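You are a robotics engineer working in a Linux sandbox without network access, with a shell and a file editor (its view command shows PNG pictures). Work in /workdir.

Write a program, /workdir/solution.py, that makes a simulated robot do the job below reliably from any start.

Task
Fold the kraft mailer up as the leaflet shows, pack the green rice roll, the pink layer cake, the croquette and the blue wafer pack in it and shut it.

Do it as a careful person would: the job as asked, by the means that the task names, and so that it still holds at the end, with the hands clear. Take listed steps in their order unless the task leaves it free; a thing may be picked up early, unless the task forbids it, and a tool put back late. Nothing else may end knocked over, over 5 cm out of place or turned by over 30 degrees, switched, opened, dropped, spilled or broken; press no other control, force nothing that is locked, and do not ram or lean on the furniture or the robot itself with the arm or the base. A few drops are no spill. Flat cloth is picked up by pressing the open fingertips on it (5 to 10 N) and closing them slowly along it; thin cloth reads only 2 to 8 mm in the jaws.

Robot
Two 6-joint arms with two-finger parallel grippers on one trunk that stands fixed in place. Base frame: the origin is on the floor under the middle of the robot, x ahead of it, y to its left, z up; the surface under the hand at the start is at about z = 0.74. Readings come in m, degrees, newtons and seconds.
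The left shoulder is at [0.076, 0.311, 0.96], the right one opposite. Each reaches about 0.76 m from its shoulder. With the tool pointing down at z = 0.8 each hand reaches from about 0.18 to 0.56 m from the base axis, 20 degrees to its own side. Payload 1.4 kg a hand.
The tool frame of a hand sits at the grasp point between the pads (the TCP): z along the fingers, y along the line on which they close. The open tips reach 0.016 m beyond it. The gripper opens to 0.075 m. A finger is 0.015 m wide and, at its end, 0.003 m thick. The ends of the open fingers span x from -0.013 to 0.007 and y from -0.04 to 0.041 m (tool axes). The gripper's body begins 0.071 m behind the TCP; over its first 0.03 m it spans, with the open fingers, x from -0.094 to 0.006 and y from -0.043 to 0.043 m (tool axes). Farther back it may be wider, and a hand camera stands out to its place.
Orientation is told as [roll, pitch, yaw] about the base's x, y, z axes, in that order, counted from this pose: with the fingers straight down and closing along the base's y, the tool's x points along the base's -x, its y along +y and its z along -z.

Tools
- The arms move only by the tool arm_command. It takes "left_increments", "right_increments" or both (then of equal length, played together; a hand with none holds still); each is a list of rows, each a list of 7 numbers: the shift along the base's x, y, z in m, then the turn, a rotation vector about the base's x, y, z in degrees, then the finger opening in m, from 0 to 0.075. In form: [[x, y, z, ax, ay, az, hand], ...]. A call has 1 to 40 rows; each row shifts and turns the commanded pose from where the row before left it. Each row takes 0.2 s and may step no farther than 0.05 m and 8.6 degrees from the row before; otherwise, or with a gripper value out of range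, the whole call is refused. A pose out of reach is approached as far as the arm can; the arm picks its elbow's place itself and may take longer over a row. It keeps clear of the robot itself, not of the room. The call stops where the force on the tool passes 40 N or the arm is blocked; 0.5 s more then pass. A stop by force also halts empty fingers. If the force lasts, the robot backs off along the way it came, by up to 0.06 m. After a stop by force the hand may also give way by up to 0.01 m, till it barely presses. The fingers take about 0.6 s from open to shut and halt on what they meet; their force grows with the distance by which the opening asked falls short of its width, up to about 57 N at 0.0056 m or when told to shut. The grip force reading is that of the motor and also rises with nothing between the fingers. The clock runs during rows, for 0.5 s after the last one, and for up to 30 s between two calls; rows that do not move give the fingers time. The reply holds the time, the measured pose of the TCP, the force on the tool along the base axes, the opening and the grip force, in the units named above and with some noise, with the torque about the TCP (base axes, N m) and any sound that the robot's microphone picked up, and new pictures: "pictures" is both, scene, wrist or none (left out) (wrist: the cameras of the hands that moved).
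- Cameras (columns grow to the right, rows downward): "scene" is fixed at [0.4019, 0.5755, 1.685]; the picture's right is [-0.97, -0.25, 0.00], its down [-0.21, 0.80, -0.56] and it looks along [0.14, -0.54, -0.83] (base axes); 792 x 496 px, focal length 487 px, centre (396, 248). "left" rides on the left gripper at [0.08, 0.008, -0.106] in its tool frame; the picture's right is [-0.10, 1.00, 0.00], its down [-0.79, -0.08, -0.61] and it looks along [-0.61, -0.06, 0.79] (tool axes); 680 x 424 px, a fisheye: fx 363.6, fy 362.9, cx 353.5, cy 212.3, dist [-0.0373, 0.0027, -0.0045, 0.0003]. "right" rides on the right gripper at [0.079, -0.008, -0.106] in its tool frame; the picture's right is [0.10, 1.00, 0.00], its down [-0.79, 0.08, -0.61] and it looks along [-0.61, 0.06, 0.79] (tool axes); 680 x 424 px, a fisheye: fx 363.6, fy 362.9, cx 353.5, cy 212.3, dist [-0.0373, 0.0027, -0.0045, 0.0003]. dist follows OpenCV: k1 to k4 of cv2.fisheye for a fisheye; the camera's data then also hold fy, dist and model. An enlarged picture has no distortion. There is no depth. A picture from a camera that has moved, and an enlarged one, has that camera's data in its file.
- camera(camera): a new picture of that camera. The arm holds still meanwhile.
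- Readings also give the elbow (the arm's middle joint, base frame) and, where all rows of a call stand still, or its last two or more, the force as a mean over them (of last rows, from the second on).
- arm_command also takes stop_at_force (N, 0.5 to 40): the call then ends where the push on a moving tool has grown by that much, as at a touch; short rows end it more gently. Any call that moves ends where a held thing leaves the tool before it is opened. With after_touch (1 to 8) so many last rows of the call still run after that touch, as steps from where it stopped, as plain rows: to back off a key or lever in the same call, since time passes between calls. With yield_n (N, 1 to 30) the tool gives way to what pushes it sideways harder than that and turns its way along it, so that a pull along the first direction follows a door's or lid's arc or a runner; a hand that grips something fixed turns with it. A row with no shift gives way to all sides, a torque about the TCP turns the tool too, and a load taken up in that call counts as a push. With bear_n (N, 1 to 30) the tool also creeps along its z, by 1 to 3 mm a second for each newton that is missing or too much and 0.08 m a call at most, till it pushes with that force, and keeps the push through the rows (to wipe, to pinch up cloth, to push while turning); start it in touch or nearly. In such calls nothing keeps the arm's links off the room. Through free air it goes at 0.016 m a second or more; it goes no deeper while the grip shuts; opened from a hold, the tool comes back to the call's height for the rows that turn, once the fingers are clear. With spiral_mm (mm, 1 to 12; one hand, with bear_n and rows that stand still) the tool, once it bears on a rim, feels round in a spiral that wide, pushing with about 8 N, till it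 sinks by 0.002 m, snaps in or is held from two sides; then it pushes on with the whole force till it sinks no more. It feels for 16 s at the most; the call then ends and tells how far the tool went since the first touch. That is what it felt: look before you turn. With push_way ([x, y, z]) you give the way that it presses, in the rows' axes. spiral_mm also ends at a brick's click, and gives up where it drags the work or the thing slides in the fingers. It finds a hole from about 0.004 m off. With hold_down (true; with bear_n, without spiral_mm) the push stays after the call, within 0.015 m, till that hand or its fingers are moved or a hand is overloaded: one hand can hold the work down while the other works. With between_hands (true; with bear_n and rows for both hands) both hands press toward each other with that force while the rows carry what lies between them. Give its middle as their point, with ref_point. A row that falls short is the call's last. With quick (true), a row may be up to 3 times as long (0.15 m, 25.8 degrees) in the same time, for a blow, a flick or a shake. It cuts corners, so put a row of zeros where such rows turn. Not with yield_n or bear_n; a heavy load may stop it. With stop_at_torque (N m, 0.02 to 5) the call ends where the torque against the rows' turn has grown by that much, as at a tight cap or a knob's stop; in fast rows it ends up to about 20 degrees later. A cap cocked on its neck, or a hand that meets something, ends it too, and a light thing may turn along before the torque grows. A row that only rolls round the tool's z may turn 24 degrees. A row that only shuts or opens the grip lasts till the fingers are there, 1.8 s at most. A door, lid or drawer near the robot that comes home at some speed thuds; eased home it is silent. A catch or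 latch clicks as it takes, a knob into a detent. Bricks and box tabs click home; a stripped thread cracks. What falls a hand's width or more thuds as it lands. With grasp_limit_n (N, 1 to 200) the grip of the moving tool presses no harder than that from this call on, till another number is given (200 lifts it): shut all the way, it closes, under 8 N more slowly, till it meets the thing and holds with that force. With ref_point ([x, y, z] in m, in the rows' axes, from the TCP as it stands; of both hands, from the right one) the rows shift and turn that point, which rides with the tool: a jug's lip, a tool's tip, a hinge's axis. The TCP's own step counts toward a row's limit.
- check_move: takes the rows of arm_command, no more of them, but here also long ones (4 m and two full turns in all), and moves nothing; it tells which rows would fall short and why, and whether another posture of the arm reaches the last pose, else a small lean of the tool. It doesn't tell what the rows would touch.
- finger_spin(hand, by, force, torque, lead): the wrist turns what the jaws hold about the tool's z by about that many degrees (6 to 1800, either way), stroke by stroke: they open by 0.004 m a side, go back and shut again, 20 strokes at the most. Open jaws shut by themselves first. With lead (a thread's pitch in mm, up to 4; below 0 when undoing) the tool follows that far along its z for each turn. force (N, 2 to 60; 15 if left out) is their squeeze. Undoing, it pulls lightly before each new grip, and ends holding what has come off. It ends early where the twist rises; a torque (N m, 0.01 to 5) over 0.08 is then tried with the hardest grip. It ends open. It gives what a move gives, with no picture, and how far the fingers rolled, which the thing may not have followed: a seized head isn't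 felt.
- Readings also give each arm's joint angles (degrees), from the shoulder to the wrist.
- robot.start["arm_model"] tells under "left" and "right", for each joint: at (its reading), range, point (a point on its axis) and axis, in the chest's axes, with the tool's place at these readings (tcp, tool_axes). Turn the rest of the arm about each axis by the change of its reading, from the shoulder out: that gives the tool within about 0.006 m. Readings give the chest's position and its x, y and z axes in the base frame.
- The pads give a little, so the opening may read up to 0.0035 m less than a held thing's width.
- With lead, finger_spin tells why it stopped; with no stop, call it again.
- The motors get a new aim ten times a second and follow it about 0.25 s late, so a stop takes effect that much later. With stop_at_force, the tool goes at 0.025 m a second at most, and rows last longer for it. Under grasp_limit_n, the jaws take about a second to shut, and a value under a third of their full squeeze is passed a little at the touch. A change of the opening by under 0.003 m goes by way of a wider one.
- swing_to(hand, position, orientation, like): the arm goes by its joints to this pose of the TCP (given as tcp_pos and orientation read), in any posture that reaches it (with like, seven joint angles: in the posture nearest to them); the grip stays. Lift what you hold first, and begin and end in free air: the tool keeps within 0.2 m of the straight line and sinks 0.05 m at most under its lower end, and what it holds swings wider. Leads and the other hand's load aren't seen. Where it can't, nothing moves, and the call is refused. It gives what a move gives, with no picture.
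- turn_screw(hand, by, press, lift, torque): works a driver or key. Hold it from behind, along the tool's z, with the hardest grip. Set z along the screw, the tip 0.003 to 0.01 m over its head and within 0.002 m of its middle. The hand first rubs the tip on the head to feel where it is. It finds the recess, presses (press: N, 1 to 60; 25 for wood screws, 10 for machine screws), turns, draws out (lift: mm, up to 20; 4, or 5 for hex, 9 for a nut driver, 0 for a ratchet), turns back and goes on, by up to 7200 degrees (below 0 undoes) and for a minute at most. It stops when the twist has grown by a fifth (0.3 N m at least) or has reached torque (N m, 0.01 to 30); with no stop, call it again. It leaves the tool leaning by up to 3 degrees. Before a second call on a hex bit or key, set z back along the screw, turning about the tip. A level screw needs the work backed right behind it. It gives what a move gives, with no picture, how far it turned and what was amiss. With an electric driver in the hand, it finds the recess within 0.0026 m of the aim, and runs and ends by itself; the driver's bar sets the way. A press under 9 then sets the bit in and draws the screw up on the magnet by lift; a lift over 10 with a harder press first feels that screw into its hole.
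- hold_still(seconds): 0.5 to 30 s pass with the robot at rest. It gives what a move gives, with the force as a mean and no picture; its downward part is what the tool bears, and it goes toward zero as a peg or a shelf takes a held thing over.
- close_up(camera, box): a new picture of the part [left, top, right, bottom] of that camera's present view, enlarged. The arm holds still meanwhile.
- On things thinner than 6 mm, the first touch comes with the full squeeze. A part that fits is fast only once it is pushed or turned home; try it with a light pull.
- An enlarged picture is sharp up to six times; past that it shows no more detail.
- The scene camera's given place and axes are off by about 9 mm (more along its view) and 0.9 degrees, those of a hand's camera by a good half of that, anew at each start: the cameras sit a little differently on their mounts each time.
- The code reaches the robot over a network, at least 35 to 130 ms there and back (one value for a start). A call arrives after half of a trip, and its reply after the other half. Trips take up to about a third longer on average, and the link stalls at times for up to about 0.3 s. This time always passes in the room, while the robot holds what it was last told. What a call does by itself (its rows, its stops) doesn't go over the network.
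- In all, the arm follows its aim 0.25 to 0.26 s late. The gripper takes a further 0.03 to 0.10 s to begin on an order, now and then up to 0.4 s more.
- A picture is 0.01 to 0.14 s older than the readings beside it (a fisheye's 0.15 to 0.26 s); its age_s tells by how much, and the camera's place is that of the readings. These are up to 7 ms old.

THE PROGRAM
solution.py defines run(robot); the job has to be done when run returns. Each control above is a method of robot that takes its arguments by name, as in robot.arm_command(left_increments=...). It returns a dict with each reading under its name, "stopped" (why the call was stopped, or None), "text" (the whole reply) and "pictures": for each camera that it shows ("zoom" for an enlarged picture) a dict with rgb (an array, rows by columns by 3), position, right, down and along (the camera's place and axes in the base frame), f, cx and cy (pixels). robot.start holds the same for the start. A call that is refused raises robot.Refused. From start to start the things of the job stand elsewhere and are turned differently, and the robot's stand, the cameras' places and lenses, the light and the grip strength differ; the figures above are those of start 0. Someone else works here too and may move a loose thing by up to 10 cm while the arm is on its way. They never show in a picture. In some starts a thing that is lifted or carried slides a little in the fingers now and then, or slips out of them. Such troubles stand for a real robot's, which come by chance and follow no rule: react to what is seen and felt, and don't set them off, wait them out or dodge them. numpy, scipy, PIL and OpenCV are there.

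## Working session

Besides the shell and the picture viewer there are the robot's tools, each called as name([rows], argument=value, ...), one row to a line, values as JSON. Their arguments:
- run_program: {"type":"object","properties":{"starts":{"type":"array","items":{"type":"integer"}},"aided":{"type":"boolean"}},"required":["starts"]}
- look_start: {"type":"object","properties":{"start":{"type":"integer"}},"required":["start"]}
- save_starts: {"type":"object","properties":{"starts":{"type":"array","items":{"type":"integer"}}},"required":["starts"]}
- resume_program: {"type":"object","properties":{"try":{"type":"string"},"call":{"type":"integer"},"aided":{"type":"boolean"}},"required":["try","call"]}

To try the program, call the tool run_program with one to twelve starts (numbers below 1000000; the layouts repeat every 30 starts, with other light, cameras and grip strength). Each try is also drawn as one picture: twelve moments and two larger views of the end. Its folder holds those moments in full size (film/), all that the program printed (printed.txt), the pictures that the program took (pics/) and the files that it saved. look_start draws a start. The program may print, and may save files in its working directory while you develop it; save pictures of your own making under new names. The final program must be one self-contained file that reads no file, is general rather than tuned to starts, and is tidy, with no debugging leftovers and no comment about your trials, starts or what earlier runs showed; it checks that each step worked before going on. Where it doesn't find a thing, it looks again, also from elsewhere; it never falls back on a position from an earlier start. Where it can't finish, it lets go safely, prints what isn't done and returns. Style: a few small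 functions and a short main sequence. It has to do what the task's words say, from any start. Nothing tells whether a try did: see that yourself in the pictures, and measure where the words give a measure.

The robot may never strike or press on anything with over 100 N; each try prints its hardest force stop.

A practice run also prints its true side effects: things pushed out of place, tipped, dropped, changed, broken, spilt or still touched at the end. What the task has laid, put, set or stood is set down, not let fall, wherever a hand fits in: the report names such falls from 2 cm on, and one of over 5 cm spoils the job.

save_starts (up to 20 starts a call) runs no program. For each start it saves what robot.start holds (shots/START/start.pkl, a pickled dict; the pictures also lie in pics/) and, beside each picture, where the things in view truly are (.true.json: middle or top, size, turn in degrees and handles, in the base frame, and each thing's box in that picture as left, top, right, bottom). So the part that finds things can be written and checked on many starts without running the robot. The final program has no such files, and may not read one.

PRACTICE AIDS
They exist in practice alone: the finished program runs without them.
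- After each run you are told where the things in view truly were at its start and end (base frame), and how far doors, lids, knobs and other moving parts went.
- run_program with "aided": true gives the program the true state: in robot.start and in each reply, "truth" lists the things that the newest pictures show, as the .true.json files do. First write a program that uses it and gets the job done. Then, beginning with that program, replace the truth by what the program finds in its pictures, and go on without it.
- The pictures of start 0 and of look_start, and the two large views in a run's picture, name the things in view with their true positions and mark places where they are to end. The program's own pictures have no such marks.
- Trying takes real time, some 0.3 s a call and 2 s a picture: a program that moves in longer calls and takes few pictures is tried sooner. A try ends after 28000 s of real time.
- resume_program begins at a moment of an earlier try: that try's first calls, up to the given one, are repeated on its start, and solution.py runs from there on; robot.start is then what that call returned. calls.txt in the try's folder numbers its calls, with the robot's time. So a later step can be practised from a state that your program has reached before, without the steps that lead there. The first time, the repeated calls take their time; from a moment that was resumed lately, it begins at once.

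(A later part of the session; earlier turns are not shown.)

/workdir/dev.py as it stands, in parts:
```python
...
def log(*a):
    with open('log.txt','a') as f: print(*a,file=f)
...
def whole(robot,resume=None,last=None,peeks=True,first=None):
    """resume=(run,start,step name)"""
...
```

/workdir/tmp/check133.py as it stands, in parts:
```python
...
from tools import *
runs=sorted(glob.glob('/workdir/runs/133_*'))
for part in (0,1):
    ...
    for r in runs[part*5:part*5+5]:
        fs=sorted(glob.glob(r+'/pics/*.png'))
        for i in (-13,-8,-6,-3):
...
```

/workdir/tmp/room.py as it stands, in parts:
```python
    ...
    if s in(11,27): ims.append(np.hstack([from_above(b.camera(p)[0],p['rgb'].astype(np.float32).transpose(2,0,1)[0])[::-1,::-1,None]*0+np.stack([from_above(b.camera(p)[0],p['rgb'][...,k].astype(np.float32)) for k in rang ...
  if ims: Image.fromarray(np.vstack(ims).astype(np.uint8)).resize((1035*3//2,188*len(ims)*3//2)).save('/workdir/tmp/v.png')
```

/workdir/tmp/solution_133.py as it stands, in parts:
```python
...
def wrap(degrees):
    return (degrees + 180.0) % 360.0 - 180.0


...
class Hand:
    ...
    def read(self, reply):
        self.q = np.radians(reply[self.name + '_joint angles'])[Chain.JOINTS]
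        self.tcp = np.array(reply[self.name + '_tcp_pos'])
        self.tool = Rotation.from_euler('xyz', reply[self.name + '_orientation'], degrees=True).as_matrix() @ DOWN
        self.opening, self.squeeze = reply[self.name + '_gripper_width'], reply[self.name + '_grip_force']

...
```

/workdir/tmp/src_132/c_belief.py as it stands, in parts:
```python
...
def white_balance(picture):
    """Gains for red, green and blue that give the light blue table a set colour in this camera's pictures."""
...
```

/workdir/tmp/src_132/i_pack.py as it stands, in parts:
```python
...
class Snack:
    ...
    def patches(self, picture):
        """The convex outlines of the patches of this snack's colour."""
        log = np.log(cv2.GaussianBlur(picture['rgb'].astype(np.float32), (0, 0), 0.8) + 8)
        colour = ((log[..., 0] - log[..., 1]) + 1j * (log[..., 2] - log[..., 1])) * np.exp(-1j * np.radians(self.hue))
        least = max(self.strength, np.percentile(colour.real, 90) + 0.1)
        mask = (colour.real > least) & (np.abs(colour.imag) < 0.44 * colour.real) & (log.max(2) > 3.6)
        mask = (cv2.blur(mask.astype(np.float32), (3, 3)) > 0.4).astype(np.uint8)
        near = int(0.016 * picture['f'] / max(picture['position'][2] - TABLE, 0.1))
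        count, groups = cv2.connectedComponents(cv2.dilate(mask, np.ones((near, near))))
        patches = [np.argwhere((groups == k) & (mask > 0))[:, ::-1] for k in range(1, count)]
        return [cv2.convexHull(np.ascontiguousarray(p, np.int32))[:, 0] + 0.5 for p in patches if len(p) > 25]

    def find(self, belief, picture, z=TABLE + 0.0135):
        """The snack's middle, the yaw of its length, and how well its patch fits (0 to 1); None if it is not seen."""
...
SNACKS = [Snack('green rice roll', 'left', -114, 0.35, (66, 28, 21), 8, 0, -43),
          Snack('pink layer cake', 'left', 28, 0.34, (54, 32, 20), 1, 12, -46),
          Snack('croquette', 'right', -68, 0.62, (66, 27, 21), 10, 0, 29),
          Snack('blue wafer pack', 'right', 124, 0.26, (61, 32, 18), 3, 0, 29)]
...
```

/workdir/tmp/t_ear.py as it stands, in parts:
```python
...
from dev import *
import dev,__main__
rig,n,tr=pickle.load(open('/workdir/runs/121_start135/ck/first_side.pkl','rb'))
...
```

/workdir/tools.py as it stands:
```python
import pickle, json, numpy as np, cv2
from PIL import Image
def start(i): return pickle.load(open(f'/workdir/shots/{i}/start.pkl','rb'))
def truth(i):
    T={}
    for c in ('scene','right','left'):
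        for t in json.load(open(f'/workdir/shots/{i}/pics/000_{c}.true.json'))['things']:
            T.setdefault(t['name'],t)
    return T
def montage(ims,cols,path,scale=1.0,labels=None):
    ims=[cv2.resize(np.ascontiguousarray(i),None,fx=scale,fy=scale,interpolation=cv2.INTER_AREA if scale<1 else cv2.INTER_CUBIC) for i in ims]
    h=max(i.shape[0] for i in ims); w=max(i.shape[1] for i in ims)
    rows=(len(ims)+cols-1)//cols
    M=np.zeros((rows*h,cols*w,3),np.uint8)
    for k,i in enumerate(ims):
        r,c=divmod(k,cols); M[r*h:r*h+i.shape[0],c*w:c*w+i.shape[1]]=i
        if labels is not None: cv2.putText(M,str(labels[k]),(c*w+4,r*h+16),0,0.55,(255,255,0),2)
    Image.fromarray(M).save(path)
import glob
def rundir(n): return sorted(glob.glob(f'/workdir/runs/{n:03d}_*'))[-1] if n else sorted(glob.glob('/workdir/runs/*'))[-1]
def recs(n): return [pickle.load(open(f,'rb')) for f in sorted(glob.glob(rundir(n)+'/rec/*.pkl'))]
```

```bash
cd /workdir; sed -n 1,100p solution.py; sed -n 321,805p solution.py
```

```text
"""Fold the kraft mailer, pack the four snacks in it and shut it.

Lengths on the mailer are in millimetres in its own frame: u along the front wall, v from the
front wall towards the lid, z up from the table. All else is in metres in the robot's base frame.
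"""
import re
from contextlib import suppress

import cv2
import numpy as np
from scipy.spatial.transform import Rotation

TABLE = 0.74
HANDS = ('left', 'right')
SIDE = {'left': 1, 'right': -1}
AHEAD, LEFT, UP = np.eye(3)
DOWN = np.diag([-1.0, 1.0, -1.0])
TIP = 0.016


class Failed(Exception):
    """A step could not be brought off."""


# ---------------------------------------------------------------- geometry

def turn(vector):
    return Rotation.from_rotvec(np.asarray(vector, float)).as_matrix()


def spin(axis, degrees):
    axis = np.asarray(axis, float)
    return turn(axis / np.linalg.norm(axis) * np.radians(degrees))


def rotvec(matrix):
    return Rotation.from_matrix(matrix).as_rotvec()


def unit(v):
    v = np.asarray(v, float)
    return v / (np.linalg.norm(v, axis=-1, keepdims=True) + 1e-12)


def wrap(degrees):
    return (degrees + 180.0) % 360.0 - 180.0


def leaning(way, degrees):
    """The direction that leans from the vertical towards a level way by so much."""
    return UP * np.cos(np.radians(degrees)) + unit(way) * np.sin(np.radians(degrees))


def tool_axes(wrist, camera):
    """The tool's axes when, seen from the fingertips, the wrist and the hand camera lie in these directions."""
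    z = -unit(wrist)
    x = unit(camera - (camera @ z) * z)
    return np.array([x, np.cross(z, x), z]).T


def project(cam, points):
    d = np.asarray(points) - cam['position']
    x, y, z = d @ cam['right'], d @ cam['down'], d @ cam['along']
    if cam.get('model') == 'fisheye':
        r = np.hypot(x, y) + 1e-12
        t = np.arctan2(r, z)
        scale = t * np.polyval([*cam['dist'][::-1], 1.0], np.minimum(t * t, 2.0)) / r
    else:
        scale = 1.0 / np.maximum(z, 1e-3)
    return np.stack([cam['cx'] + cam['f'] * x * scale, cam['cy'] + cam.get('fy', cam['f']) * y * scale], -1)


def rays(cam, pixels):
    pixels = np.asarray(pixels, float)
    x = (pixels[..., 0] - cam['cx']) / cam['f']
    y = (pixels[..., 1] - cam['cy']) / cam.get('fy', cam['f'])
    z = np.ones_like(x)
    if cam.get('model') == 'fisheye':
        t = d = np.hypot(x, y) + 1e-12
        for _ in range(8):
            t = d / np.polyval([*cam['dist'][::-1], 1.0], t * t)
        x, y, z = x / d * np.sin(t), y / d * np.sin(t), np.cos(t)
    return unit(np.stack([x, y, z], -1) @ np.array([cam['right'], cam['down'], cam['along']]))


def on_plane(cam, pixels, z):
    d = rays(cam, pixels)
    return cam['position'] + d * ((z - cam['position'][2]) / np.minimum(d[..., 2:], -1e-3))


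def sample(image, pixels):
    """Bilinear values of a picture at pixel places of any shape; zero outside it."""
    xy = np.asarray(pixels, np.float32)
    flat = xy.reshape(-1, 2) - 0.5
    flat = np.concatenate([flat, np.zeros((-len(flat) % 512 or 512, 2), np.float32)]).reshape(-1, 512, 2)
    values = cv2.remap(image, flat, None, cv2.INTER_LINEAR, borderMode=cv2.BORDER_CONSTANT)
    return values.reshape((-1,) + image.shape[2:])[:xy.size // 2].reshape(xy.shape[:-1] + image.shape[2:])


class Chain:
class Belief:
    """One Kalman filter for the errors of both arms and all cameras, and for the mailer's place and creases.

    Each joint has a fixed error, one that drifts as it turns, and play that trails its last motion.
    A posture is an array of two rows: the joints' readings, and the side (-1 to 1) their play is on.
    """
    FIXED = {'left': slice(0, 6), 'right': slice(24, 30)}
    DRIFT = {'left': slice(6, 12), 'right': slice(30, 36)}
    PLAY = {'left': slice(12, 18), 'right': slice(36, 42)}
    MOUNT = {'left': slice(18, 24), 'right': slice(42, 48), 'scene': slice(48, 54)}
    CARD = slice(54, 57 + len(CREASES))
    DRIFT_SD = np.radians([0.5, 0.4, 0.4, 0.5, 0.5, 0.5])
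    STRIDE = np.r_[0.03, 0.03, np.radians([12] + [30] * len(CREASES))]

    def __init__(self, chains):
        self.chains = chains
        self.x = np.zeros(self.CARD.stop)
        sd = np.full(len(self.x), 1e-3)
        for hand in HANDS:
            sd[self.FIXED[hand]] = np.radians([1.0, 1.5, 1.5, 2.0, 2.0, 2.0])
            sd[self.DRIFT[hand]] = self.DRIFT_SD
            self.x[self.PLAY[hand]], sd[self.PLAY[hand]] = np.radians(0.2), np.radians(0.15)
            sd[self.MOUNT[hand]] = [0.005] * 3 + [0.009] * 3
        sd[self.MOUNT['scene']] = [0.01] * 3 + [0.014] * 3
        self.P = np.diag(sd ** 2)
        self.seen_from = {}
        self.table_edge = 0.1

    def card(self, x=None):
        return Card((self.x if x is None else x)[self.CARD])

    def index(self, crease):
        return self.CARD.start + 3 + CREASES.index(crease)

    def loosen(self, mm, degrees):
        """The mailer may have been shifted and turned by about so much, and its creases may have eased a little."""
        k = np.arange(self.CARD.start, self.CARD.stop)
        self.P[k, k] += np.r_[mm / 1000, mm / 1000, np.radians([degrees] + [0.7] * len(CREASES))] ** 2

    def expect(self, crease, degrees, give):
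        k = self.index(crease)
        self.x[k], self.P[k], self.P[:, k] = np.radians(degrees), 0.0, 0.0
        self.P[k, k] = np.radians(give) ** 2

    def doubt(self, crease, degrees):
        self.P[self.index(crease), self.index(crease)] += np.radians(degrees) ** 2

    def kept(self, hand, q):
        """How much of each joint's changing error still holds at q."""
        moved = np.abs(q - self.seen_from.get(hand, q))
        return np.exp(-0.5 * (moved / 0.9) ** 2 - moved / 6.0)

    def advance(self, hand, q):
        keep, k = 0.995 * self.kept(hand, q), self.DRIFT[hand]
        self.x[k] *= keep
        self.P[k] *= keep[:, None]
        self.P[:, k] *= keep
        self.P[k, k] += np.diag(self.DRIFT_SD ** 2 * (1 - keep ** 2))
        self.seen_from[hand] = q

    def joint_error(self, hand, posture, x=None):
        x = self.x if x is None else x
        return x[self.FIXED[hand]] + self.kept(hand, posture[0]) * x[self.DRIFT[hand]] - posture[1] * x[self.PLAY[hand]]

    def correction(self, hand, posture, x=None):
        """The rigid motion that takes the hand from where it is read to where it truly is."""
        p0, R0, _, _ = self.chains[hand].forward(posture[0])
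        p1, R1, _, _ = self.chains[hand].forward(posture[0] + self.joint_error(hand, posture, x))
        R = R1 @ R0.T
        return R, p1 - R @ p0

    def camera(self, picture, x=None):
        """The picture with its camera's true pose, and how that pose changes with the state."""
        x = self.x if x is None else x
        name, posture = picture['camera'], picture.get('posture')
        axes = np.array([picture['right'], picture['down'], picture['along']]).T
        mount = x[self.MOUNT[name]]
        position, axes = picture['position'] + axes @ mount[:3], axes @ turn(mount[3:])
        J = np.zeros((6, len(x)))
        if name in HANDS:
            R, t = self.correction(name, posture, x)
            position, axes = R @ position + t, R @ axes
            J[:, self.FIXED[name]] = J[:, self.DRIFT[name]] = self.chains[name].jacobian(posture[0], position)
            J[:, self.PLAY[name]] = -J[:, self.FIXED[name]] * posture[1]
        J[:, self.MOUNT[name]] = np.kron(np.eye(2), axes)
        return dict(picture, position=position, right=axes[:, 0], down=axes[:, 1], along=axes[:, 2]), J

    def calibrate_mount(self, picture, tcp, tool, opening):
        """Find the hand camera's place on the gripper from both fingertips in its picture."""
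        k = self.MOUNT[picture['camera']]
        tips = tcp + np.array([[0.0055, s * (opening / 2 + 0.0016), 0.0155] for s in (-1, 1)]) @ tool.T
        axes = np.array([picture['right'], picture['down'], picture['along']]).T

        def pixels(mount):
            right, down, along = (axes @ turn(mount[3:])).T
            return project(dict(picture, position=picture['position'] + axes @ mount[:3],
                                right=right, down=down, along=along), tips).ravel()

        found = [finger_apex(picture, guess) for guess in pixels(self.x[k]).reshape(2, 2)]
        if found[0] is None or found[1] is None:
            return False
        x, J = self.x, np.zeros((4, len(self.x)))
        for _ in range(3):
            J[:, k] = np.array([pixels(x[k] + d) - pixels(x[k]) for d in 1e-5 * np.eye(6)]).T / 1e-5
            surprise = np.ravel(found) - pixels(x[k]) + J @ (x - self.x)
            S = J @ self.P @ J.T + 0.4 ** 2 * np.eye(4)
            gain = self.P @ J.T @ np.linalg.inv(S)
            x = self.x + gain @ surprise
        if surprise @ np.linalg.solve(S, surprise) > 25:
            return False
        self.x, self.P = x, self.P - gain @ J @ self.P
        return True

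    def outline(self, picture, x):
        """The mailer's outline in a picture: pixels, outward normals, and their rates of change with the state."""
        cam, Jcam = self.camera(picture, x)
        card = self.card(x)
        points, out, faces = card.rim()
        sight = unit(points - cam['position'])
        away = unit(np.cross(sight, np.cross(out, faces)))
        away *= np.sign(np.sum(away * out, 1))[:, None]
        points = points + HALF_CARD * faces * np.sign(np.sum(away * faces, 1))[:, None]
        pixels = project(cam, points)
        height, width = picture['rgb'].shape[:2]
        keep = (np.abs(pixels - [width / 2, height / 2]) < [width / 2 - 3, height / 2 - 3]).all(1)
        keep &= sight @ cam['along'] > 0.3
        for gap in (0.001, 0.003):
            keep &= card.hit(cam['position'], unit(points + gap * away - cam['position']))[0] < 0
        points, pixels, away, panels = points[keep], pixels[keep], away[keep], RIM_PANEL[keep]
        rate = np.stack([project(cam, points + d) - pixels for d in 1e-5 * np.eye(3)], -1) / 1e-5
        along = unit(np.einsum('nij,nj->ni', rate, np.cross(out, faces)[keep]))
        normal = along[:, ::-1] * [1, -1]
        normal *= np.sign(np.einsum('ni,nij,nj->n', normal, rate, away))[:, None]
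        G = np.einsum('ni,nij->nj', normal, rate)
        J = -np.hstack([G, np.cross(points - cam['position'], G)]) @ Jcam
        J[:, self.CARD] = np.einsum('nkj,nj->nk', card.motion(points, panels), G)
        return pixels, normal, J, panels

    def update(self, pictures, unsure=(), guesses=(), lost=False):
        """Fit the state to pictures, searching for the mailer's place and for the creases that are unsure.

        The search starts from the fit to the nearest edges, from each guess at other crease angles and,
        if the mailer is lost, from places round about.
        """
        views = [(picture, *warmth(picture['rgb'])) for picture in pictures]
        for picture in pictures:
            if picture['camera'] in HANDS:
                self.advance(picture['camera'], picture['posture'][0])
        prior, free = (self.x.copy(), self.P.copy()), [0, 1, 2] + [3 + CREASES.index(crease) for crease in unsure]

        def fit_from(state):
            self.x, self.P = prior[0].copy(), prior[1].copy()
            moved = state != self.x[self.CARD]
            if moved.any():
                self.x[self.CARD] = state
                self.P[self.CARD, self.CARD] += np.diag((moved * self.STRIDE / 4) ** 2)
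                self.loosen(4, 2)
            for view in views:
                self.fit_edges(*view)
            return self.cover(views)(self.x[self.CARD]) - 0.02 * moved.any(), self.x, self.P

        before, first = self.cover(views), prior[0][self.CARD]
        fits = [fit_from(first)]
        better = self.climb(self.cover(views), self.x[self.CARD], free)
        if (better != self.x[self.CARD]).any():
            fits.append(fit_from(np.where(better != self.x[self.CARD], better, first)))
        for guess in guesses:
            state = np.r_[first[:3], [np.radians(guess[c]) if c in guess else a for c, a in zip(CREASES, first[3:])]]
            fits.append(fit_from(self.climb(before, state, free)))
        if lost:
            fits += [fit_from(self.climb(before, state, free)) for state in (first, *self.far_places(before, first))]
        _, self.x, self.P = max(fits, key=lambda fit: fit[0])

    def cover(self, views):
        """A function that tells how well the mailer in a given state covers the kraft in these views, and no table."""
        ballots = []
        for picture, warm, light in views:
            cam, warm, light = self.camera(picture)[0], warm[2::4, 2::4], light[2::4, 2::4]
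            x, y, _ = on_plane(cam, np.indices(warm.shape)[::-1].transpose(1, 2, 0) * 4 + 2.5, TABLE).transpose(2, 0, 1)
            kraft = (warm > 0.09) & (light > 45) & (np.abs(x - self.table_edge - 0.23) < 0.22) & (np.abs(y) < 0.5)
            ballots.append((cam, (kraft * 1.0 - ((warm < -0.05) & (light > 70))) / max(kraft.sum(), 600)))

        def score(state):
            rim, total = Card(state).rim()[0], 0.0
            for cam, votes in ballots:
                pixels = np.clip(np.round(project(cam, rim) / 4 - 0.6), -500, 500).astype(np.int32)
                mask = np.zeros(votes.shape, np.uint8)
                for k in range(len(NAMES)):
                    cv2.fillPoly(mask, [pixels[RIM_PANEL == k]], 1)
                total += votes[mask > 0].sum() / len(ballots)
            return total

        return score

    def climb(self, cover, state, free):
        """The state, changed in its free entries for as long as that pays in cover."""
        def score(jump):
            return (cover(state + jump) - 0.02 * jump[:3].any() - 0.008 * np.count_nonzero(jump[3:])
                    - 0.003 * np.abs(jump / self.STRIDE).sum())

        steps = [size * row for row in np.diag(self.STRIDE)[free] for size in (-3, -2, -1, -0.5, -0.25, 0.25, 0.5, 1, 2, 3)]
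        jump = np.zeros_like(self.STRIDE)
        best = score(jump)
        for _ in range(12):
            scores = [score(jump + step) for step in steps]
            if max(scores) <= best:
                break
            jump, best = jump + steps[np.argmax(scores)], max(scores)
        return state + jump

    @staticmethod
    def far_places(cover, state):
        """The two best of many places round about for the mailer, with its creases as they are."""
        jumps = np.mgrid[-0.105:0.11:0.035, -0.105:0.11:0.035, -1.5:1.6:0.25].reshape(3, -1).T
        return sorted(state + np.pad(jumps, ((0, 0), (0, len(CREASES)))), key=cover)[-2:]

    def fit_edges(self, picture, warm, light):
        """Fit the state to the edges between card and table near the expected outline."""
        x, spread = self.x, self.P
        information = np.linalg.inv(self.P)
        for tolerance in (6.0, 4.0, 2.5, 1.5, 1.0, 0.8):
            pixels, normal, J, panels = self.outline(picture, x)
            if len(pixels) < 10:
                return
            reach = np.minimum(2.5 * np.sqrt(np.einsum('ni,ij,nj->n', J, spread, J)) + 2 * tolerance, 70)
            steps = np.arange(-int(reach.max()) - 5, int(reach.max()) + 5.5, 0.5)
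            line = pixels[:, None] + steps[None, :, None] * normal[:, None]
            w, lit = sample(warm, line), sample(light, line) > 45
            edge = (w[:, 6:-10] - w[:, 10:-6]) * (lit[:, :-16] & lit[:, 16:] & (w[:, :-16] > 0.09) & (w[:, 16:] < 0.02))
            steps = steps[8:-8]
            edge *= np.abs(steps) <= reach[:, None]
            peak = (edge[:, 1:-1] >= edge[:, :-2]) & (edge[:, 1:-1] > edge[:, 2:]) & (edge[:, 1:-1] > 0.04)
            nearest = np.where(peak, np.abs(steps[1:-1]), np.inf).argmin(1) + 1
            ok = peak.any(1)
            if ok.sum() < 10:
                return
            offset, Jk = steps[nearest][ok], J[ok]
            step = np.zeros_like(x)
            for scale in np.geomspace(max(np.median(np.abs(offset)), tolerance), tolerance, 6):
                weight = 1 / (1 + ((offset - Jk @ step) / scale) ** 2) ** 2 / (1.5 * scale) ** 2
                spread = np.linalg.inv(information + (Jk.T * weight) @ Jk)
                step = spread @ (Jk.T @ (weight * offset) - information @ (x - self.x))
            x = x + step
        self.x, self.P = x, (spread + spread.T) / 2


# ---------------------------------------------------------------- moving

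class Hand:
    """One arm's readings and the pose that it was last told."""
    LAG = np.radians([0.18, 0.45, 0.42, 0.35, 0.22, 0.22])
    STIFFNESS = np.array([80.0, 80.0, 80.0, 40.0, 12.0, 15.0])
    push = np.zeros(3)
    astray = False

    def __init__(self, name, belief, reply):
        self.name, self.belief, self.chain = name, belief, belief.chains[name]
        self.sense = np.zeros(6)
        self.read(reply)
        self.told_opening = float(np.clip(self.opening, 0, 0.075))
        self.settle()

    def read(self, reply):
        self.q = np.radians(reply[self.name + '_joint angles'])[Chain.JOINTS]
        self.tcp = np.array(reply[self.name + '_tcp_pos'])
        self.tool = Rotation.from_euler('xyz', reply[self.name + '_orientation'], degrees=True).as_matrix() @ DOWN
        self.opening, self.squeeze = reply[self.name + '_gripper_width'], reply[self.name + '_grip_force']

    def settle(self):
        """Take it that the arm has been told to stay where it is."""
        self.told, self.push = (self.tcp, self.tool), np.zeros(3)
        self.aim = self.pose()
        self.aim_q = self.q + self.belief.joint_error(self.name, self.posture())

    def take_back(self, rows, metres, degrees):
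        """The first of these last rows fell short by so much and the others were not played. Returns the way lost."""
        goal, (p, R) = self.told[0], self.told
        for row in np.array(rows)[:0:-1]:
            p, R = p - row[:3], turn(-np.radians(row[3:6])) @ R
        self.settle()
        self.astray = True
        self.told = p - metres * unit(rows[0][:3]), turn(-np.radians(degrees) * unit(rows[0][3:6])) @ R
        return np.linalg.norm(goal - self.told[0])

    def posture(self):
        return np.array([self.q, self.sense])

    def pose(self):
        """Where the point between the fingertips truly is, and the tool's axes."""
        R, t = self.belief.correction(self.name, self.posture())
        return R @ (self.tcp + TIP * self.tool[:, 2]) + t, R @ self.tool

    def reaches(self, tip, R, stretch=0.495):
        """Whether the arm takes this pose with some play left in its joints and the wrist no farther out than so."""
        q, miss = self.chain.inverse(tip - TIP * R[:, 2], R, self.chain.zero)
        points = self.chain.forward(q)[2]
        spare = np.minimum(q - self.chain.limits[:, 0], self.chain.limits[:, 1] - q).min()
        return miss < 1e-3 and spare > 0.07 and np.linalg.norm(points[3] - points[1]) < stretch

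    def within_reach(self, tip, R, stretch=0.475):
        """These axes, leaned towards the shoulder as far as the arm needs to reach tip with a bent elbow."""
        across = np.cross(UP, self.chain.points[1] - tip)
        leaned = (spin(across, lean) @ R for lean in range(0, 66, 3))
        return next((axes for axes in leaned if self.reaches(tip, axes, stretch)), R)

    def steer(self, tip, R, push):
        """The TCP pose to ask for so that the fingertips truly come to tip and push there with a force."""
        q, miss = self.chain.inverse(tip - TIP * R[:, 2], R, self.aim_q)
        if miss > 0.08:
            raise Failed(f'the {self.name} hand cannot reach where it is needed')
        self.sense = np.clip(self.sense + (q - self.aim_q) / np.radians(0.25), -1, 1)
        self.aim, self.aim_q, self.push = (tip, R), q, push
        lean = push @ self.chain.jacobian(q, tip)[:3] / self.STIFFNESS
        q = q - self.belief.joint_error(self.name, np.array([q, self.sense])) + self.sense * self.LAG + lean
        return self.chain.forward(np.clip(q, *self.chain.limits.T))[:2]

    def row(self, tip, R, opening, push):
        """The row of arm_command that takes the hand there from where it was last told to be."""
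        p, R = self.steer(tip, R, push)
        shift, angle = p - self.told[0], np.degrees(rotvec(R @ self.told[1].T))
        cut = min(1.0, 0.049 / (np.linalg.norm(shift) + 1e-9), 8.5 / (np.linalg.norm(angle) + 1e-9))
        self.told = (self.told[0] + cut * shift, turn(np.radians(cut * angle)) @ self.told[1])
        self.told_opening = float(np.clip(opening, 0, 0.075))
        return [*map(float, cut * shift), *map(float, cut * angle), self.told_opening]


class Rig:
    """The robot, moved by where its fingertips are truly to go."""
    clicks = 0
    moving = False

    def __init__(self, robot):
        self.robot = robot
        start = robot.start
        self.belief = Belief({h: Chain(start['arm_model'][h], np.array(start['chest position'])) for h in HANDS})
        self.hands = {h: Hand(h, self.belief, start) for h in HANDS}
        self.gains = {camera: white_balance(picture) for camera, picture in start['pictures'].items()}
        self.holds, self.packed, self.strokes_back = {}, set(), []
        self.room = (-0.3, 0.3)
        self.lid_hand, self.front_hand = HANDS

    def station(self, half, reach):
        """The x, y and bearing of the place nearest the robot's middle that has so much free table to each side."""
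        right, left = self.room
        half = min(half, (left - right) / 2)
        y = np.clip(0.0, right + half, left - half)
        return reach - y * y, y, 95 * y

    def wait(self, seconds):
        self.take(self.robot.hold_still(seconds=seconds))
        self.moving = False

    def take(self, reply):
        for hand in self.hands.values():
            hand.read(reply)
        self.clicks += sum(line.count('click') for line in reply['text'].split('\n') if line.startswith('heard'))
        return reply

    def picture(self, camera):
        """A new picture, taken with the arms at rest since a picture is older than the readings beside it."""
        if self.moving:
            self.wait(0.5)
        picture = dict(self.robot.camera(camera=camera)['pictures'][camera], camera=camera)
        picture['rgb'] = np.clip(picture['rgb'] * self.gains[camera] + 0.5, 0, 255).astype(np.uint8)
        if camera in HANDS:
            picture['posture'] = self.hands[camera].posture()
        return picture

    def plan(self, goals, speed, turning):
        """The rows, played together, that lead each named hand straight to its (tip, axes, opening, push)."""
        legs, count = {}, 1
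        for name, goal in goals.items():
            hand = self.hands[name]
            tip, R, opening, push = (*goal, np.zeros(3))[:4]
            tip, R = hand.aim[0] if tip is None else tip, hand.aim[1] if R is None else R
            swing = rotvec(R @ hand.aim[1].T)
            shift = tip - TIP * R[:, 2] - hand.aim[0] + TIP * hand.aim[1][:, 2]
            count = max(count, np.linalg.norm(shift) / speed, np.degrees(np.linalg.norm(swing)) / turning,
                        np.linalg.norm(push - hand.push) / 5.0)
            legs[name] = (*hand.aim, hand.told_opening, hand.push, tip, swing,
                          hand.told_opening if opening is None else opening, push)
        return [{name: self.hands[name].row(tip0 + s * (tip - tip0), turn(s * swing) @ R0,
                                            opening0 + s * (opening - opening0), push0 + s * (push - push0))
                 for name, (tip0, R0, opening0, push0, tip, swing, opening, push) in legs.items()}
                for s in np.linspace(0, 1, 1 + int(np.ceil(count - 1e-6)))[1:]]

    def move(self, paths, speed=0.03, turning=7.5, rest=0, **options):
        """Lead each named hand through its list of (tip, axes, opening, push); None keeps what it had.

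        The lists are played together. speed and turning are the most for one row.
        """
        rows, legs, before = [], [], {name: dict(vars(self.hands[name])) for name in paths}
        try:
            for k in range(max(len(path) for path in paths.values())):
                rows += self.plan({name: path[min(k, len(path) - 1)] for name, path in paths.items()}, speed, turning)
                legs += [k] * (len(rows) - len(legs))
        except Failed:
            for name in paths:
                vars(self.hands[name]).update(before[name])
            raise
        rows += [{name: [0.0] * 6 + row[6:] for name, row in rows[-1].items()}] * rest
        self.moving = True
        for first in range(0, len(rows), 40):
            chunk = {name + '_increments': [row[name] for row in rows[first:first + 40]] for name in paths}
            reply = self.take(self.robot.arm_command(**chunk, pictures='none', **options))
            short = re.findall(r'(left|right) hand out of reach.*?row (\d+).*?short by ([\d.]+) m and ([\d.]+)', reply['text'])
            if not reply['stopped'] and not short:
                continue
            last = first + int(re.search(r'row (\d+)|$', reply['stopped'] or 'row ' + short[0][1]).group(1) or 1) - 1
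            leg = legs[min(last, len(legs) - 1)]
            for name in paths:
                self.hands[name].told_opening = rows[last][name][6]
            if reply['stopped']:
                for hand in self.hands.values():
                    hand.settle()
                if 'left the tool' not in reply['stopped']:
                    raise Failed('a hand was stopped on its way')
            else:
                leg, lost = leg + 1, {name: (float(m), float(degrees)) for name, _, m, degrees in short}
                off = max(self.hands[name].take_back([row[name] for row in rows[last:]], *lost.get(name, (0, 0)))
                          for name in paths)
                if leg > legs[-1]:
                    if off > 0.035:
                        raise Failed('a hand could not get to where it is needed')
                    return
            return self.move({name: path[min(leg, len(path) - 1):] for name, path in paths.items()},
                             speed, turning, rest, **options)

    def travel(self, goals):
        """Go straight through free air to a (tip, axes, opening) each, turning the way that the joints allow."""
        paths = {}
        for name, (tip, R, opening) in goals.items():
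            hand = self.hands[name]
            q = hand.chain.inverse(tip - TIP * R[:, 2], R, hand.chain.zero)[0]
            count = 1 + int(np.abs(q - hand.aim_q).max() / np.radians(60))
            paths[name] = [(hand.aim[0] + s * (tip - hand.aim[0]), hand.chain.forward(hand.aim_q + s * (q - hand.aim_q))[1],
                            opening) for s in np.arange(1, count) / count] + [(tip, R, opening)]
        self.move(paths, speed=0.045)

    def look(self, *cameras, mm=2.0, unsure=(), guesses=(), lost=False):
        """Bring the belief up to date with new pictures, and return the mailer as it now is."""
        self.belief.loosen(mm, mm / 2)
        self.belief.update([self.picture(camera) for camera in cameras], unsure, guesses, lost)
        return self.belief.card()

    def park(self, *names, x=0.36):
        """Raise hands beside the mailer, with their cameras on it."""
        y = self.belief.card().origin[1]
        self.travel({name: (np.array([x, y + SIDE[name] * 0.25, 0.95]), tool_axes(UP, SIDE[name] * LEFT), 0.075)
                     for name in names})
        for name in names:
            if self.hands[name].astray:
                self.reset(self.hands[name])

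    def reset(self, hand):
        """Give an arm its pose outright, since after a row that fell short its aim is only roughly known."""
        angles = Rotation.from_matrix(hand.told[1] @ DOWN).as_euler('xyz', degrees=True)
        self.take(self.robot.swing_to(hand=hand.name, position=hand.told[0].tolist(), orientation=angles.tolist(),
                                      like=np.insert(np.degrees(hand.q), 2, 0.0).tolist()))
        hand.astray = False

    def press_on(self, name, point, axes, force):
        """Set a hand's shut fingertips down on a point and keep them pressing there."""
        self.travel({name: (point + UP * 0.1, axes, 0.0)})
        self.move({name: [(point + UP * 0.012, None, None)]}, speed=0.045)
        self.move({name: [(point - UP * 0.006, None, None)]}, speed=0.004)
        self.move({name: [(point, None, None, -force * UP)]})

    def lift_off(self, name, height=0.1):
        tip = self.hands[name].pose()[0]
        self.move({name: [(tip, None, None), (tip + UP * height, None, None)]}, speed=0.04)

    def riding(self, name, panel):
        """A function that gives, for any state of the mailer, the hand's pose if it keeps its place on a panel."""
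        card, k, (tip, axes) = self.belief.card(), NAMES.index(panel), self.hands[name].aim
        tip, axes = (tip - card.t[k]) @ card.R[k], card.R[k].T @ axes
        return lambda card: (card.R[k] @ tip + card.t[k], card.R[k] @ axes, 0.0)


# ---------------------------------------------------------------- finding things

CELL = 0.004
GRID = np.stack(np.meshgrid(np.arange(0.1, 0.85, CELL), np.arange(-0.72, 0.66, CELL), TABLE, indexing='ij'), -1)[:, :, 0]
```

```bash
cd /workdir; cat > tmp/hover.py <<'E'
import sys,json,glob
sys.path.insert(0,'/workdir')
from dev import *
class B:
    def camera(s,p): return p,None
run=sys.argv[1]; snack=SNACKS[int(sys.argv[2])]; a,b=int(sys.argv[3]),int(sys.argv[4])
def load(f):
    j=json.load(open(f[:-4]+'.json')); p={k:(np.array(v) if isinstance(v,list) else v) for k,v in j.items()}; p['rgb']=np.array(Image.open(f).convert('RGB')); return p
g=white_balance(load(f'runs/{run}/pics/000_{snack.hand}.png'))
for f in sorted(glob.glob(f'runs/{run}/pics/*_{snack.hand}.png')):
    n=int(os.path.basename(f)[:3])
    if not a<=n<=b: continue
    p=load(f); p['rgb']=np.clip(p['rgb']*g+0.5,0,255).astype(np.uint8)
    s=snack.find(B(),p)
    print(n,'cam',p['position']*1000,'along',p['along'].round(2)*100,'right yaw %.0f'%np.degrees(np.arctan2(p['right'][1],p['right'][0])), s and (s[0][:2]*1000,round(s[1],1),round(s[2],2)))
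E
cat runs/133_start304/pics/424_left.json | head -c 600; echo; python tmp/hover.py 133_start304 1 320 530; sed -n 1,60p src/i_pack.py | grep -n '#D'; grep -c '#D' src/*
```

```text
{"position": [0.3566, 0.3882, 0.9311], "right": [0.7562, 0.6514, -0.0611], "down": [0.5493, -0.5814, 0.6002], "along": [0.3555, -0.4875, -0.7975], "f": 363.6, "cx": 353.5, "cy": 212.3, "fy": 362.9, "dist": [-0.0373, 0.0027, -0.0045, 0.0003], "model": "fisheye", "age_s": 0.233}
324 cam [ 294.3  383.8 1108.7] along [ 58.  -4. -81.] right yaw 89 (array([394.5, 311.3]), np.float64(-43.5), np.float64(0.92))
327 cam [353.5 385.3 929.5] along [ 36. -49. -79.] right yaw 41 (array([395.1, 324. ]), np.float64(-44.2), np.float64(0.93))
330 cam [350.4 386.1 896.8] along [ 36. -49. -79.] right yaw 41 (array([400.8, 327.4]), np.float64(-25.3), np.float64(0.75))
335 cam [338.8 369.9 932.9] along [ 50. -32. -80.] right yaw 61 (array([396.6, 322.8]), np.float64(-43.7), np.float64(0.92))
339 cam [350.4 387.9 930.8] along [ 37. -49. -79.] right yaw 41 (array([395. , 323.5]), np.float64(-44.2), np.float64(0.93))
342 cam [350.6 387.  896.1] along [ 37. -49. -79.] right yaw 41 (array([401. , 327.2]), np.float64(-26.1), np.float64(0.74))
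346 cam [339.9 370.5 934.2] along [ 50. -33. -80.] right yaw 61 (array([396.4, 322.7]), np.float64(-43.6), np.float64(0.92))
366 cam [ 355.   339.6 1072.9] along [ -6. -63. -78.] right yaw -2 None
400 cam [ 354.7  339.2 1073.1] along [ -6. -63. -78.] right yaw -2 None
421 cam [ 293.1  385.  1107.8] along [ 57.  -5. -82.] right yaw 89 (array([394.2, 311.9]), np.float64(-44.3), np.float64(0.93))
424 cam [356.6 388.2 931.1] along [ 36. -49. -80.] right yaw 41 (array([395. , 323.4]), np.float64(-44.3), np.float64(0.93))
427 cam [351.3 387.  896.6] along [ 36. -48. -80.] right yaw 41 (array([401.3, 327.2]), np.float64(-27.6), np.float64(0.73))
431 cam [341.9 372.4 933.4] along [ 48. -34. -81.] right yaw 59 (array([396.3, 322.8]), np.float64(-43.8), np.float64(0.92))
435 cam [353.9 388.2 931.3] along [ 37. -48. -79.] right yaw 41 (array([395.1, 323.2]), np.float64(-44.2), np.float64(0.93))
438 cam [354.4 387.  895.3] along [ 36. -49. -80.] right yaw 41 (array([401.3, 327.2]), np.float64(-25.2), np.float64(0.72))
442 cam [342.2 370.1 933. ] along [ 49. -32. -81.] right yaw 61 (array([396.4, 322.6]), np.float64(-44.1), np.float64(0.92))
449 cam [ 293.9  384.  1108. ] along [ 57.  -5. -82.] right yaw 89 (array([394.3, 312. ]), np.float64(-44.3), np.float64(0.92))
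452 cam [357.3 389.1 930. ] along [ 35. -49. -80.] right yaw 40 (array([395.3, 323.5]), np.float64(-43.9), np.float64(0.93))
455 cam [353.9 386.8 895.5] along [ 36. -48. -80.] right yaw 42 (array([397. , 320.3]), np.float64(-71.7), np.float64(0.64))
459 cam [379.3 401.2 928.7] along [ 17. -60. -78.] right yaw 19 (array([394. , 325.5]), np.float64(-42.4), np.float64(0.96))
463 cam [352.2 388.5 931.6] along [ 37. -47. -80.] right yaw 43 (array([394.9, 324.9]), np.float64(-43.6), np.float64(0.93))
466 cam [350.9 390.  892.8] along [ 36. -48. -80.] right yaw 42 (array([396.8, 321.5]), np.float64(-73.7), np.float64(0.63))
470 cam [376.7 399.9 928.1] along [ 17. -60. -78.] right yaw 20 (array([394.1, 325.7]), np.float64(-42.7), np.float64(0.96))
476 cam [ 294.   383.8 1108.3] along [ 57.  -5. -82.] right yaw 89 (array([393.9, 312.1]), np.float64(-43.4), np.float64(0.93))
479 cam [356.  388.2 929.3] along [ 37. -48. -80.] right yaw 42 (array([395.1, 323.3]), np.float64(-44.1), np.float64(0.93))
483 cam [354.  387.9 895.3] along [ 35. -49. -80.] right yaw 41 (array([401.2, 326.9]), np.float64(-28.5), np.float64(0.72))
487 cam [342.8 373.3 932.9] along [ 48. -34. -81.] right yaw 59 (array([396., 323.]), np.float64(-43.5), np.float64(0.93))
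491 cam [354.2 388.6 931.2] along [ 36. -48. -80.] right yaw 41 (array([395.3, 323.4]), np.float64(-43.9), np.float64(0.93))
494 cam [352.6 388.4 895.7] along [ 36. -48. -80.] right yaw 41 (array([401.4, 327.4]), np.float64(-26.6), np.float64(0.72))
498 cam [342.9 371.6 934.4] along [ 49. -33. -81.] right yaw 60 (array([396.3, 322.3]), np.float64(-43.7), np.float64(0.91))
504 cam [ 294.1  383.9 1108.2] along [ 57.  -4. -82.] right yaw 89 (array([394.3, 312.2]), np.float64(-43.6), np.float64(0.92))
507 cam [354.4 389.4 928.1] along [ 36. -49. -80.] right yaw 41 (array([395.4, 323.4]), np.float64(-43.9), np.float64(0.93))
510 cam [349.9 387.7 893.7] along [ 36. -48. -80.] right yaw 42 (array([401.3, 327.4]), np.float64(-30.5), np.float64(0.71))
514 cam [343.5 375.5 933.2] along [ 47. -36. -81.] right yaw 57 (array([395.9, 322.9]), np.float64(-43.6), np.float64(0.92))
518 cam [352.7 387.5 930.7] along [ 37. -48. -79.] right yaw 41 (array([395.4, 323.6]), np.float64(-44.2), np.float64(0.93))
522 cam [354.1 389.3 895.3] along [ 36. -49. -80.] right yaw 41 (array([396.9, 325.1]), np.float64(-43.1), np.float64(0.92))
529 cam [370.1 350.4 903.2] along [ 12. -62. -77.] right yaw -5 None
src/a_geom.py:0
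src/b_card.py:0
src/c_belief.py:3
src/d_rig.py:3
src/e_find.py:0
src/f_flat.py:2
src/g_walls.py:6
src/h_sides.py:5
src/i_pack.py:5
src/j_lid.py:5
src/k_main.py:1
```

```bash
cd /workdir; cat > tmp/hover2.py <<'E'
import sys,json,glob
sys.path.insert(0,'/workdir')
from dev import *
from tools import montage
run=sys.argv[1]; snack=SNACKS[int(sys.argv[2])]
def load(f):
    j=json.load(open(f[:-4]+'.json')); p={k:(np.array(v) if isinstance(v,list) else v) for k,v in j.items()}; p['rgb']=np.array(Image.open(f).convert('RGB')); return p
g=white_balance(load(f'runs/{run}/pics/000_{snack.hand}.png'))
ims=[];names=[]
for n in sys.argv[3].split(','):
    p=load(f'runs/{run}/pics/{n}_{snack.hand}.png'); p['rgb']=np.clip(p['rgb']*g+0.5,0,255).astype(np.uint8)
    log_=np.log(cv2.GaussianBlur(p['rgb'].astype(np.float32),(0,0),0.8)+8)
    c=((log_[...,0]-log_[...,1])+1j*(log_[...,2]-log_[...,1]))*np.exp(-1j*np.radians(snack.hue))
    least=max(snack.strength,np.percentile(c.real,90)+0.1); print(n,least)
    m=(c.real>least)&(np.abs(c.imag)<0.44*c.real)&(log_.max(2)>3.6)
    im=p['rgb'].copy(); im[m]=im[m]//2+np.array([0,127,0],np.uint8)
    for h in snack.patches(p): cv2.polylines(im,[h.astype(np.int32)],True,(255,255,0),1)
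    ims.append(cv2.resize(im[40:300,200:500],None,fx=1.6,fy=1.6)); names.append(n)
montage(ims,3,'tmp/v.png',1.0,names)
E
python tmp/hover2.py 133_start304 1 424,427,438,455,466,522
```

```text
424 0.34
427 0.34
438 0.34
455 0.34
466 0.34
522 0.34
```

View /workdir/tmp/v.png

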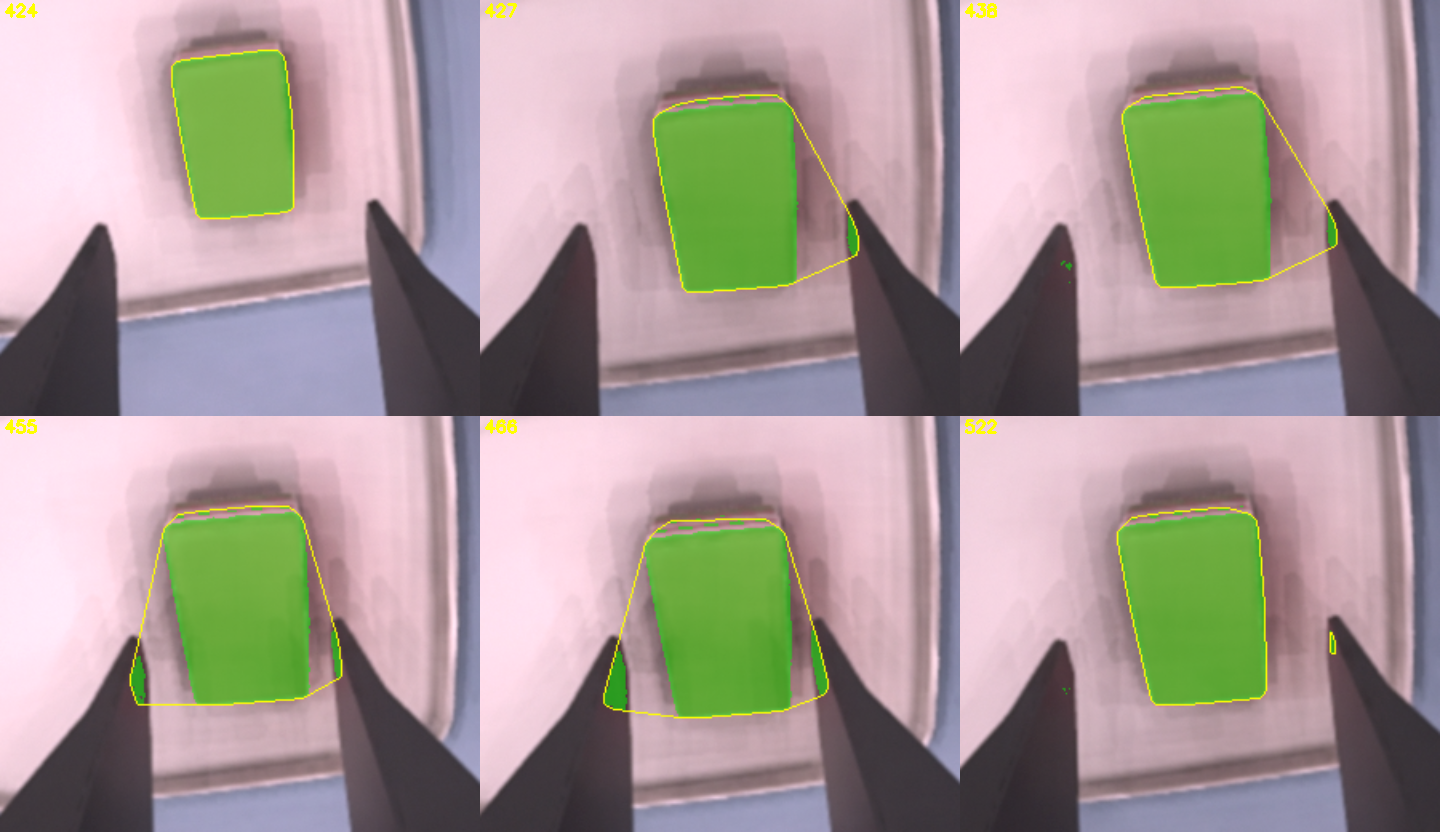

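```bash
cd /workdir; cp -r src tmp/src_133; python - <<'E'
f='src/i_pack.py'; s=open(f).read()
old='''        count, groups = cv2.connectedComponents(cv2.dilate(mask, np.ones((near, near))))
        patches = [np.argwhere((groups == k) & (mask > 0))[:, ::-1] for k in range(1, count)]
'''
new='''        groupings = [cv2.connectedComponents(cv2.dilate(mask, np.ones((gap, gap)))) for gap in (near, 1 + near // 6)]
        patches = [np.argwhere((groups == k) & (mask > 0))[:, ::-1] for count, groups in groupings for k in range(1, count)]
'''
assert old in s; s=s.replace(old,new)
old='''"""The convex outlines of the patches of this snack's colour."""'''
new='''"""The convex outlines of the patches of this snack's colour, both joined with those near them and alone."""'''
assert old in s; s=s.replace(old,new); open(f,'w').write(s)
E
python build.py tmp/new.py
cat > tmp/cmp.py <<'E'
import sys,json,glob,os,time,importlib.util,numpy as np
from PIL import Image
from multiprocessing import Pool
def mod(f):
    sp=importlib.util.spec_from_file_location(os.path.basename(f)[:-3],f); m=importlib.util.module_from_spec(sp); sp.loader.exec_module(m); return m
O,N=mod('tmp/solution_133.py'),mod('tmp/new.py')
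class B:
    def camera(s,p): return p,None
def load(f):
    j=json.load(open(f[:-4]+'.json')); p={k:(np.array(v) if isinstance(v,list) else v) for k,v in j.items()}; p['rgb']=np.array(Image.open(f).convert('RGB')); return p
def one(run):
    out=[];n=0;t=[0,0]
    g={c:O.white_balance(load(f'{run}/pics/000_{c}.png')) for c in ('left','right','scene')}
    fs=sorted(glob.glob(run+'/pics/*.png'))
    for f in fs[-75:-19]:
        c=f[:-4].split('_')[-1]; p=load(f); p['rgb']=np.clip(p['rgb']*g[c]+0.5,0,255).astype(np.uint8)
        for so,sn in zip(O.SNACKS,N.SNACKS):
            if c not in(so.hand,'scene'): continue
            t0=time.process_time(); a=so.find(B(),p); t1=time.process_time(); b=sn.find(B(),p); t[0]+=t1-t0; t[1]+=time.process_time()-t1; n+=1
            fm=lambda s: s and (tuple(int(x) for x in s[0][:2]*1000),int(s[1]),float(round(s[2],2)))
            if bool(a)!=bool(b) or (a and (np.linalg.norm(a[0]-b[0])>0.002 or abs(O.wrap(2*(a[1]-b[1])))>8)): out.append(f'{run[-3:]} {os.path.basename(f)[:-4]} {so.name[:5]} {fm(a)} -> {fm(b)}')
    return out,n,t
if __name__=='__main__':
    for out,n,t in Pool(4).map(one,sorted(glob.glob('runs/133_*'))): print(n,np.round(t,1)); print('\n'.join(out))
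E
nproc; time python tmp/cmp.py
```

```text
1949 lines; longest 128
2
112 [4.  4.7]
304 330_left pink  ((400, 327), -25, 0.75) -> ((396, 325), -43, 0.92)
304 342_left pink  ((401, 327), -26, 0.74) -> ((396, 324), -44, 0.92)
304 427_left pink  ((401, 327), -27, 0.73) -> ((397, 324), -44, 0.91)
304 438_left pink  ((401, 327), -25, 0.72) -> ((397, 324), -43, 0.92)
304 455_left pink  ((396, 320), -71, 0.64) -> ((397, 324), -43, 0.91)
304 466_left pink  ((396, 321), -73, 0.63) -> ((396, 325), -43, 0.91)
304 483_left pink  ((401, 326), -28, 0.72) -> ((397, 324), -43, 0.91)
304 494_left pink  ((401, 327), -26, 0.72) -> ((397, 324), -43, 0.92)
304 510_left pink  ((401, 327), -30, 0.71) -> ((397, 324), -43, 0.92)
116 [4.2 4.7]

114 [4.1 4.6]
313 284_left green ((418, 224), -84, 0.42) -> ((418, 227), -87, 0.49)
116 [4.1 4.6]
314 355_left green ((459, 49), 43, 0.52) -> ((470, 52), -86, 0.93)
314 424_right blue  None -> ((423, 44), -75, 0.38)
114 [3.9 4.3]

116 [4.  4.5]
318 408_right croqu ((447, 6), -69, 0.4) -> ((459, 6), -87, 0.92)
118 [4.2 4.6]
319 421_right blue  ((389, -240), 85, 0.61) -> ((387, -244), -83, 0.7)
114 [3.8 4.2]
320 303_left green ((412, 204), -86, 0.52) -> ((411, 205), -89, 0.55)
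320 343_left green ((461, 9), -85, 0.71) -> ((465, 9), -85, 0.97)
320 397_right blue  ((383, -225), 82, 0.59) -> ((385, -229), 74, 0.66)
320 401_right blue  None -> ((425, 39), -83, 0.42)
114 [3.7 4.1]
325 310_left green None -> ((434, 139), -91, 0.35)
325 350_left green ((473, -49), -24, 0.43) -> ((487, -49), -87, 0.82)
116 [3.7 4.2]
326 411_right croqu ((464, -8), 78, 0.69) -> ((463, -10), 81, 0.77)
real	0m52.693s
user	1m39.144s
sys	0m1.954s
```

```bash
cd /workdir; cat src/k_main.py; cat runs/132_start162/solution.py | head; for r in $(ls -d runs/12[0-9]_* | cut -c6-8 | sort -u); do echo $r $(ls -d runs/${r}_* | wc -l) $(head -5 $(ls -d runs/${r}_* | head -1)/solution.py | grep 'def run' | cut -c1-150); done; df -h . | tail -1
```

```text
# ---------------------------------------------------------------- the job

STEPS = (look_round, lay_out, crease_front, raise_back, turn_round, raise_front, first_ears, second_ears, first_side,
         second_side, centre_box, pack, clear_lanes, return_trays, right_wing, left_wing, tuck_in, shut_lid)


def let_go(rig):
    """Open both hands, draw them back and up, and see how the mailer stands."""
    troubles = Failed, rig.robot.Refused
    for name, hand in rig.hands.items():
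        tip, axes = hand.pose()
        back = np.clip(0.93 - tip[2], 0, 0.08)
        with suppress(*troubles):
            rig.move({name: [(tip, axes, max(hand.opening, 0.012) + 0.012)]}, grasp_limit_n=200, rest=2)
            rig.move({name: [(tip + back * (0.4 * UP - axes[:, 2]), None, None)]}, speed=0.015)
    rig.holds.clear()
    for name in HANDS:
        with suppress(*troubles):
            rig.park(name)
    card = rig.belief.card()
    unrolled = [side for side in 'LR' if card.angle['inner ' + side] < 75]
    loose = [crease for crease in CREASES if crease.startswith(('front', 'back') if unrolled else ('lid', 'tuck', 'wing'))]
    guesses = [dict(zip(side_creases(side), angles)) for side in unrolled for angles in (SPRUNG, (90, 90, 90))]
    for crease in loose:
        rig.belief.doubt(crease, 4)
    rig.look(*HANDS, 'scene', mm=8, unsure=loose, guesses=guesses, lost=True)


def attempt(rig, step):
    """Do a step, letting go and starting it afresh if it goes wrong. Returns what was wrong in the end, or None."""
    for _ in range(3):
        try:
            return step(rig)
        except (Failed, rig.robot.Refused) as error:
            trouble = error
            log('RETRY', step.__name__, error)  #D
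            let_go(rig)
    return trouble


def run(robot):
    rig = Rig(robot)
    for k, step in enumerate(STEPS):
        trouble = attempt(rig, step)
        if trouble:
            print(f'Stopped: {trouble}. Not done:', ', '.join(s.__name__.replace('_', ' ') for s in STEPS[k:]))
            return
    print('The mailer is folded, packed and shut.')
import sys; sys.path.insert(0,'/workdir')
import dev
from dev import *
def run(robot):
    whole(robot,(127,162,'second_side'),'second_side',peeks=False)
    print(''.join(l[:150].rstrip()+'\n' for l in open('log.txt')))
120 1
121 6 def run(robot): whole(robot,last='first_side',peeks=False)
122 1 def run(robot): whole(robot,(121,135,'first_side'),'second_side',peeks=True)
123 1 def run(robot): whole(robot,(121,135,'first_side'),'first_side',peeks=False)
124 10 def run(robot): whole(robot,peeks=False)
125 1 def run(robot):
126 1 def run(robot):
127 10 def run(robot): whole(robot,peeks=False)
128 1 def run(robot):
129 1 def run(robot):
/dev/vda        252G   25G   57G  31% /
```

```bash
cd /workdir; cat > solution.py <<'E'
import sys; sys.path.insert(0,'/workdir')
from dev import *
def run(robot): whole(robot,peeks=False)
E
ls -d runs/12[47]_* | sed 's/.*start//' | awk '{printf "%d ", $1%30}'; echo; ls -d runs/* | sed 's/.*start//' | sort -n | uniq | tail -20 | tr '\n' ' '
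```

```text
0 3 5 8 16 17 21 24 27 28 1 2 7 9 10 11 12 22 23 29 
151 152 157 159 160 161 162 172 173 179 304 306 313 314 315 318 319 320 325 326 
```

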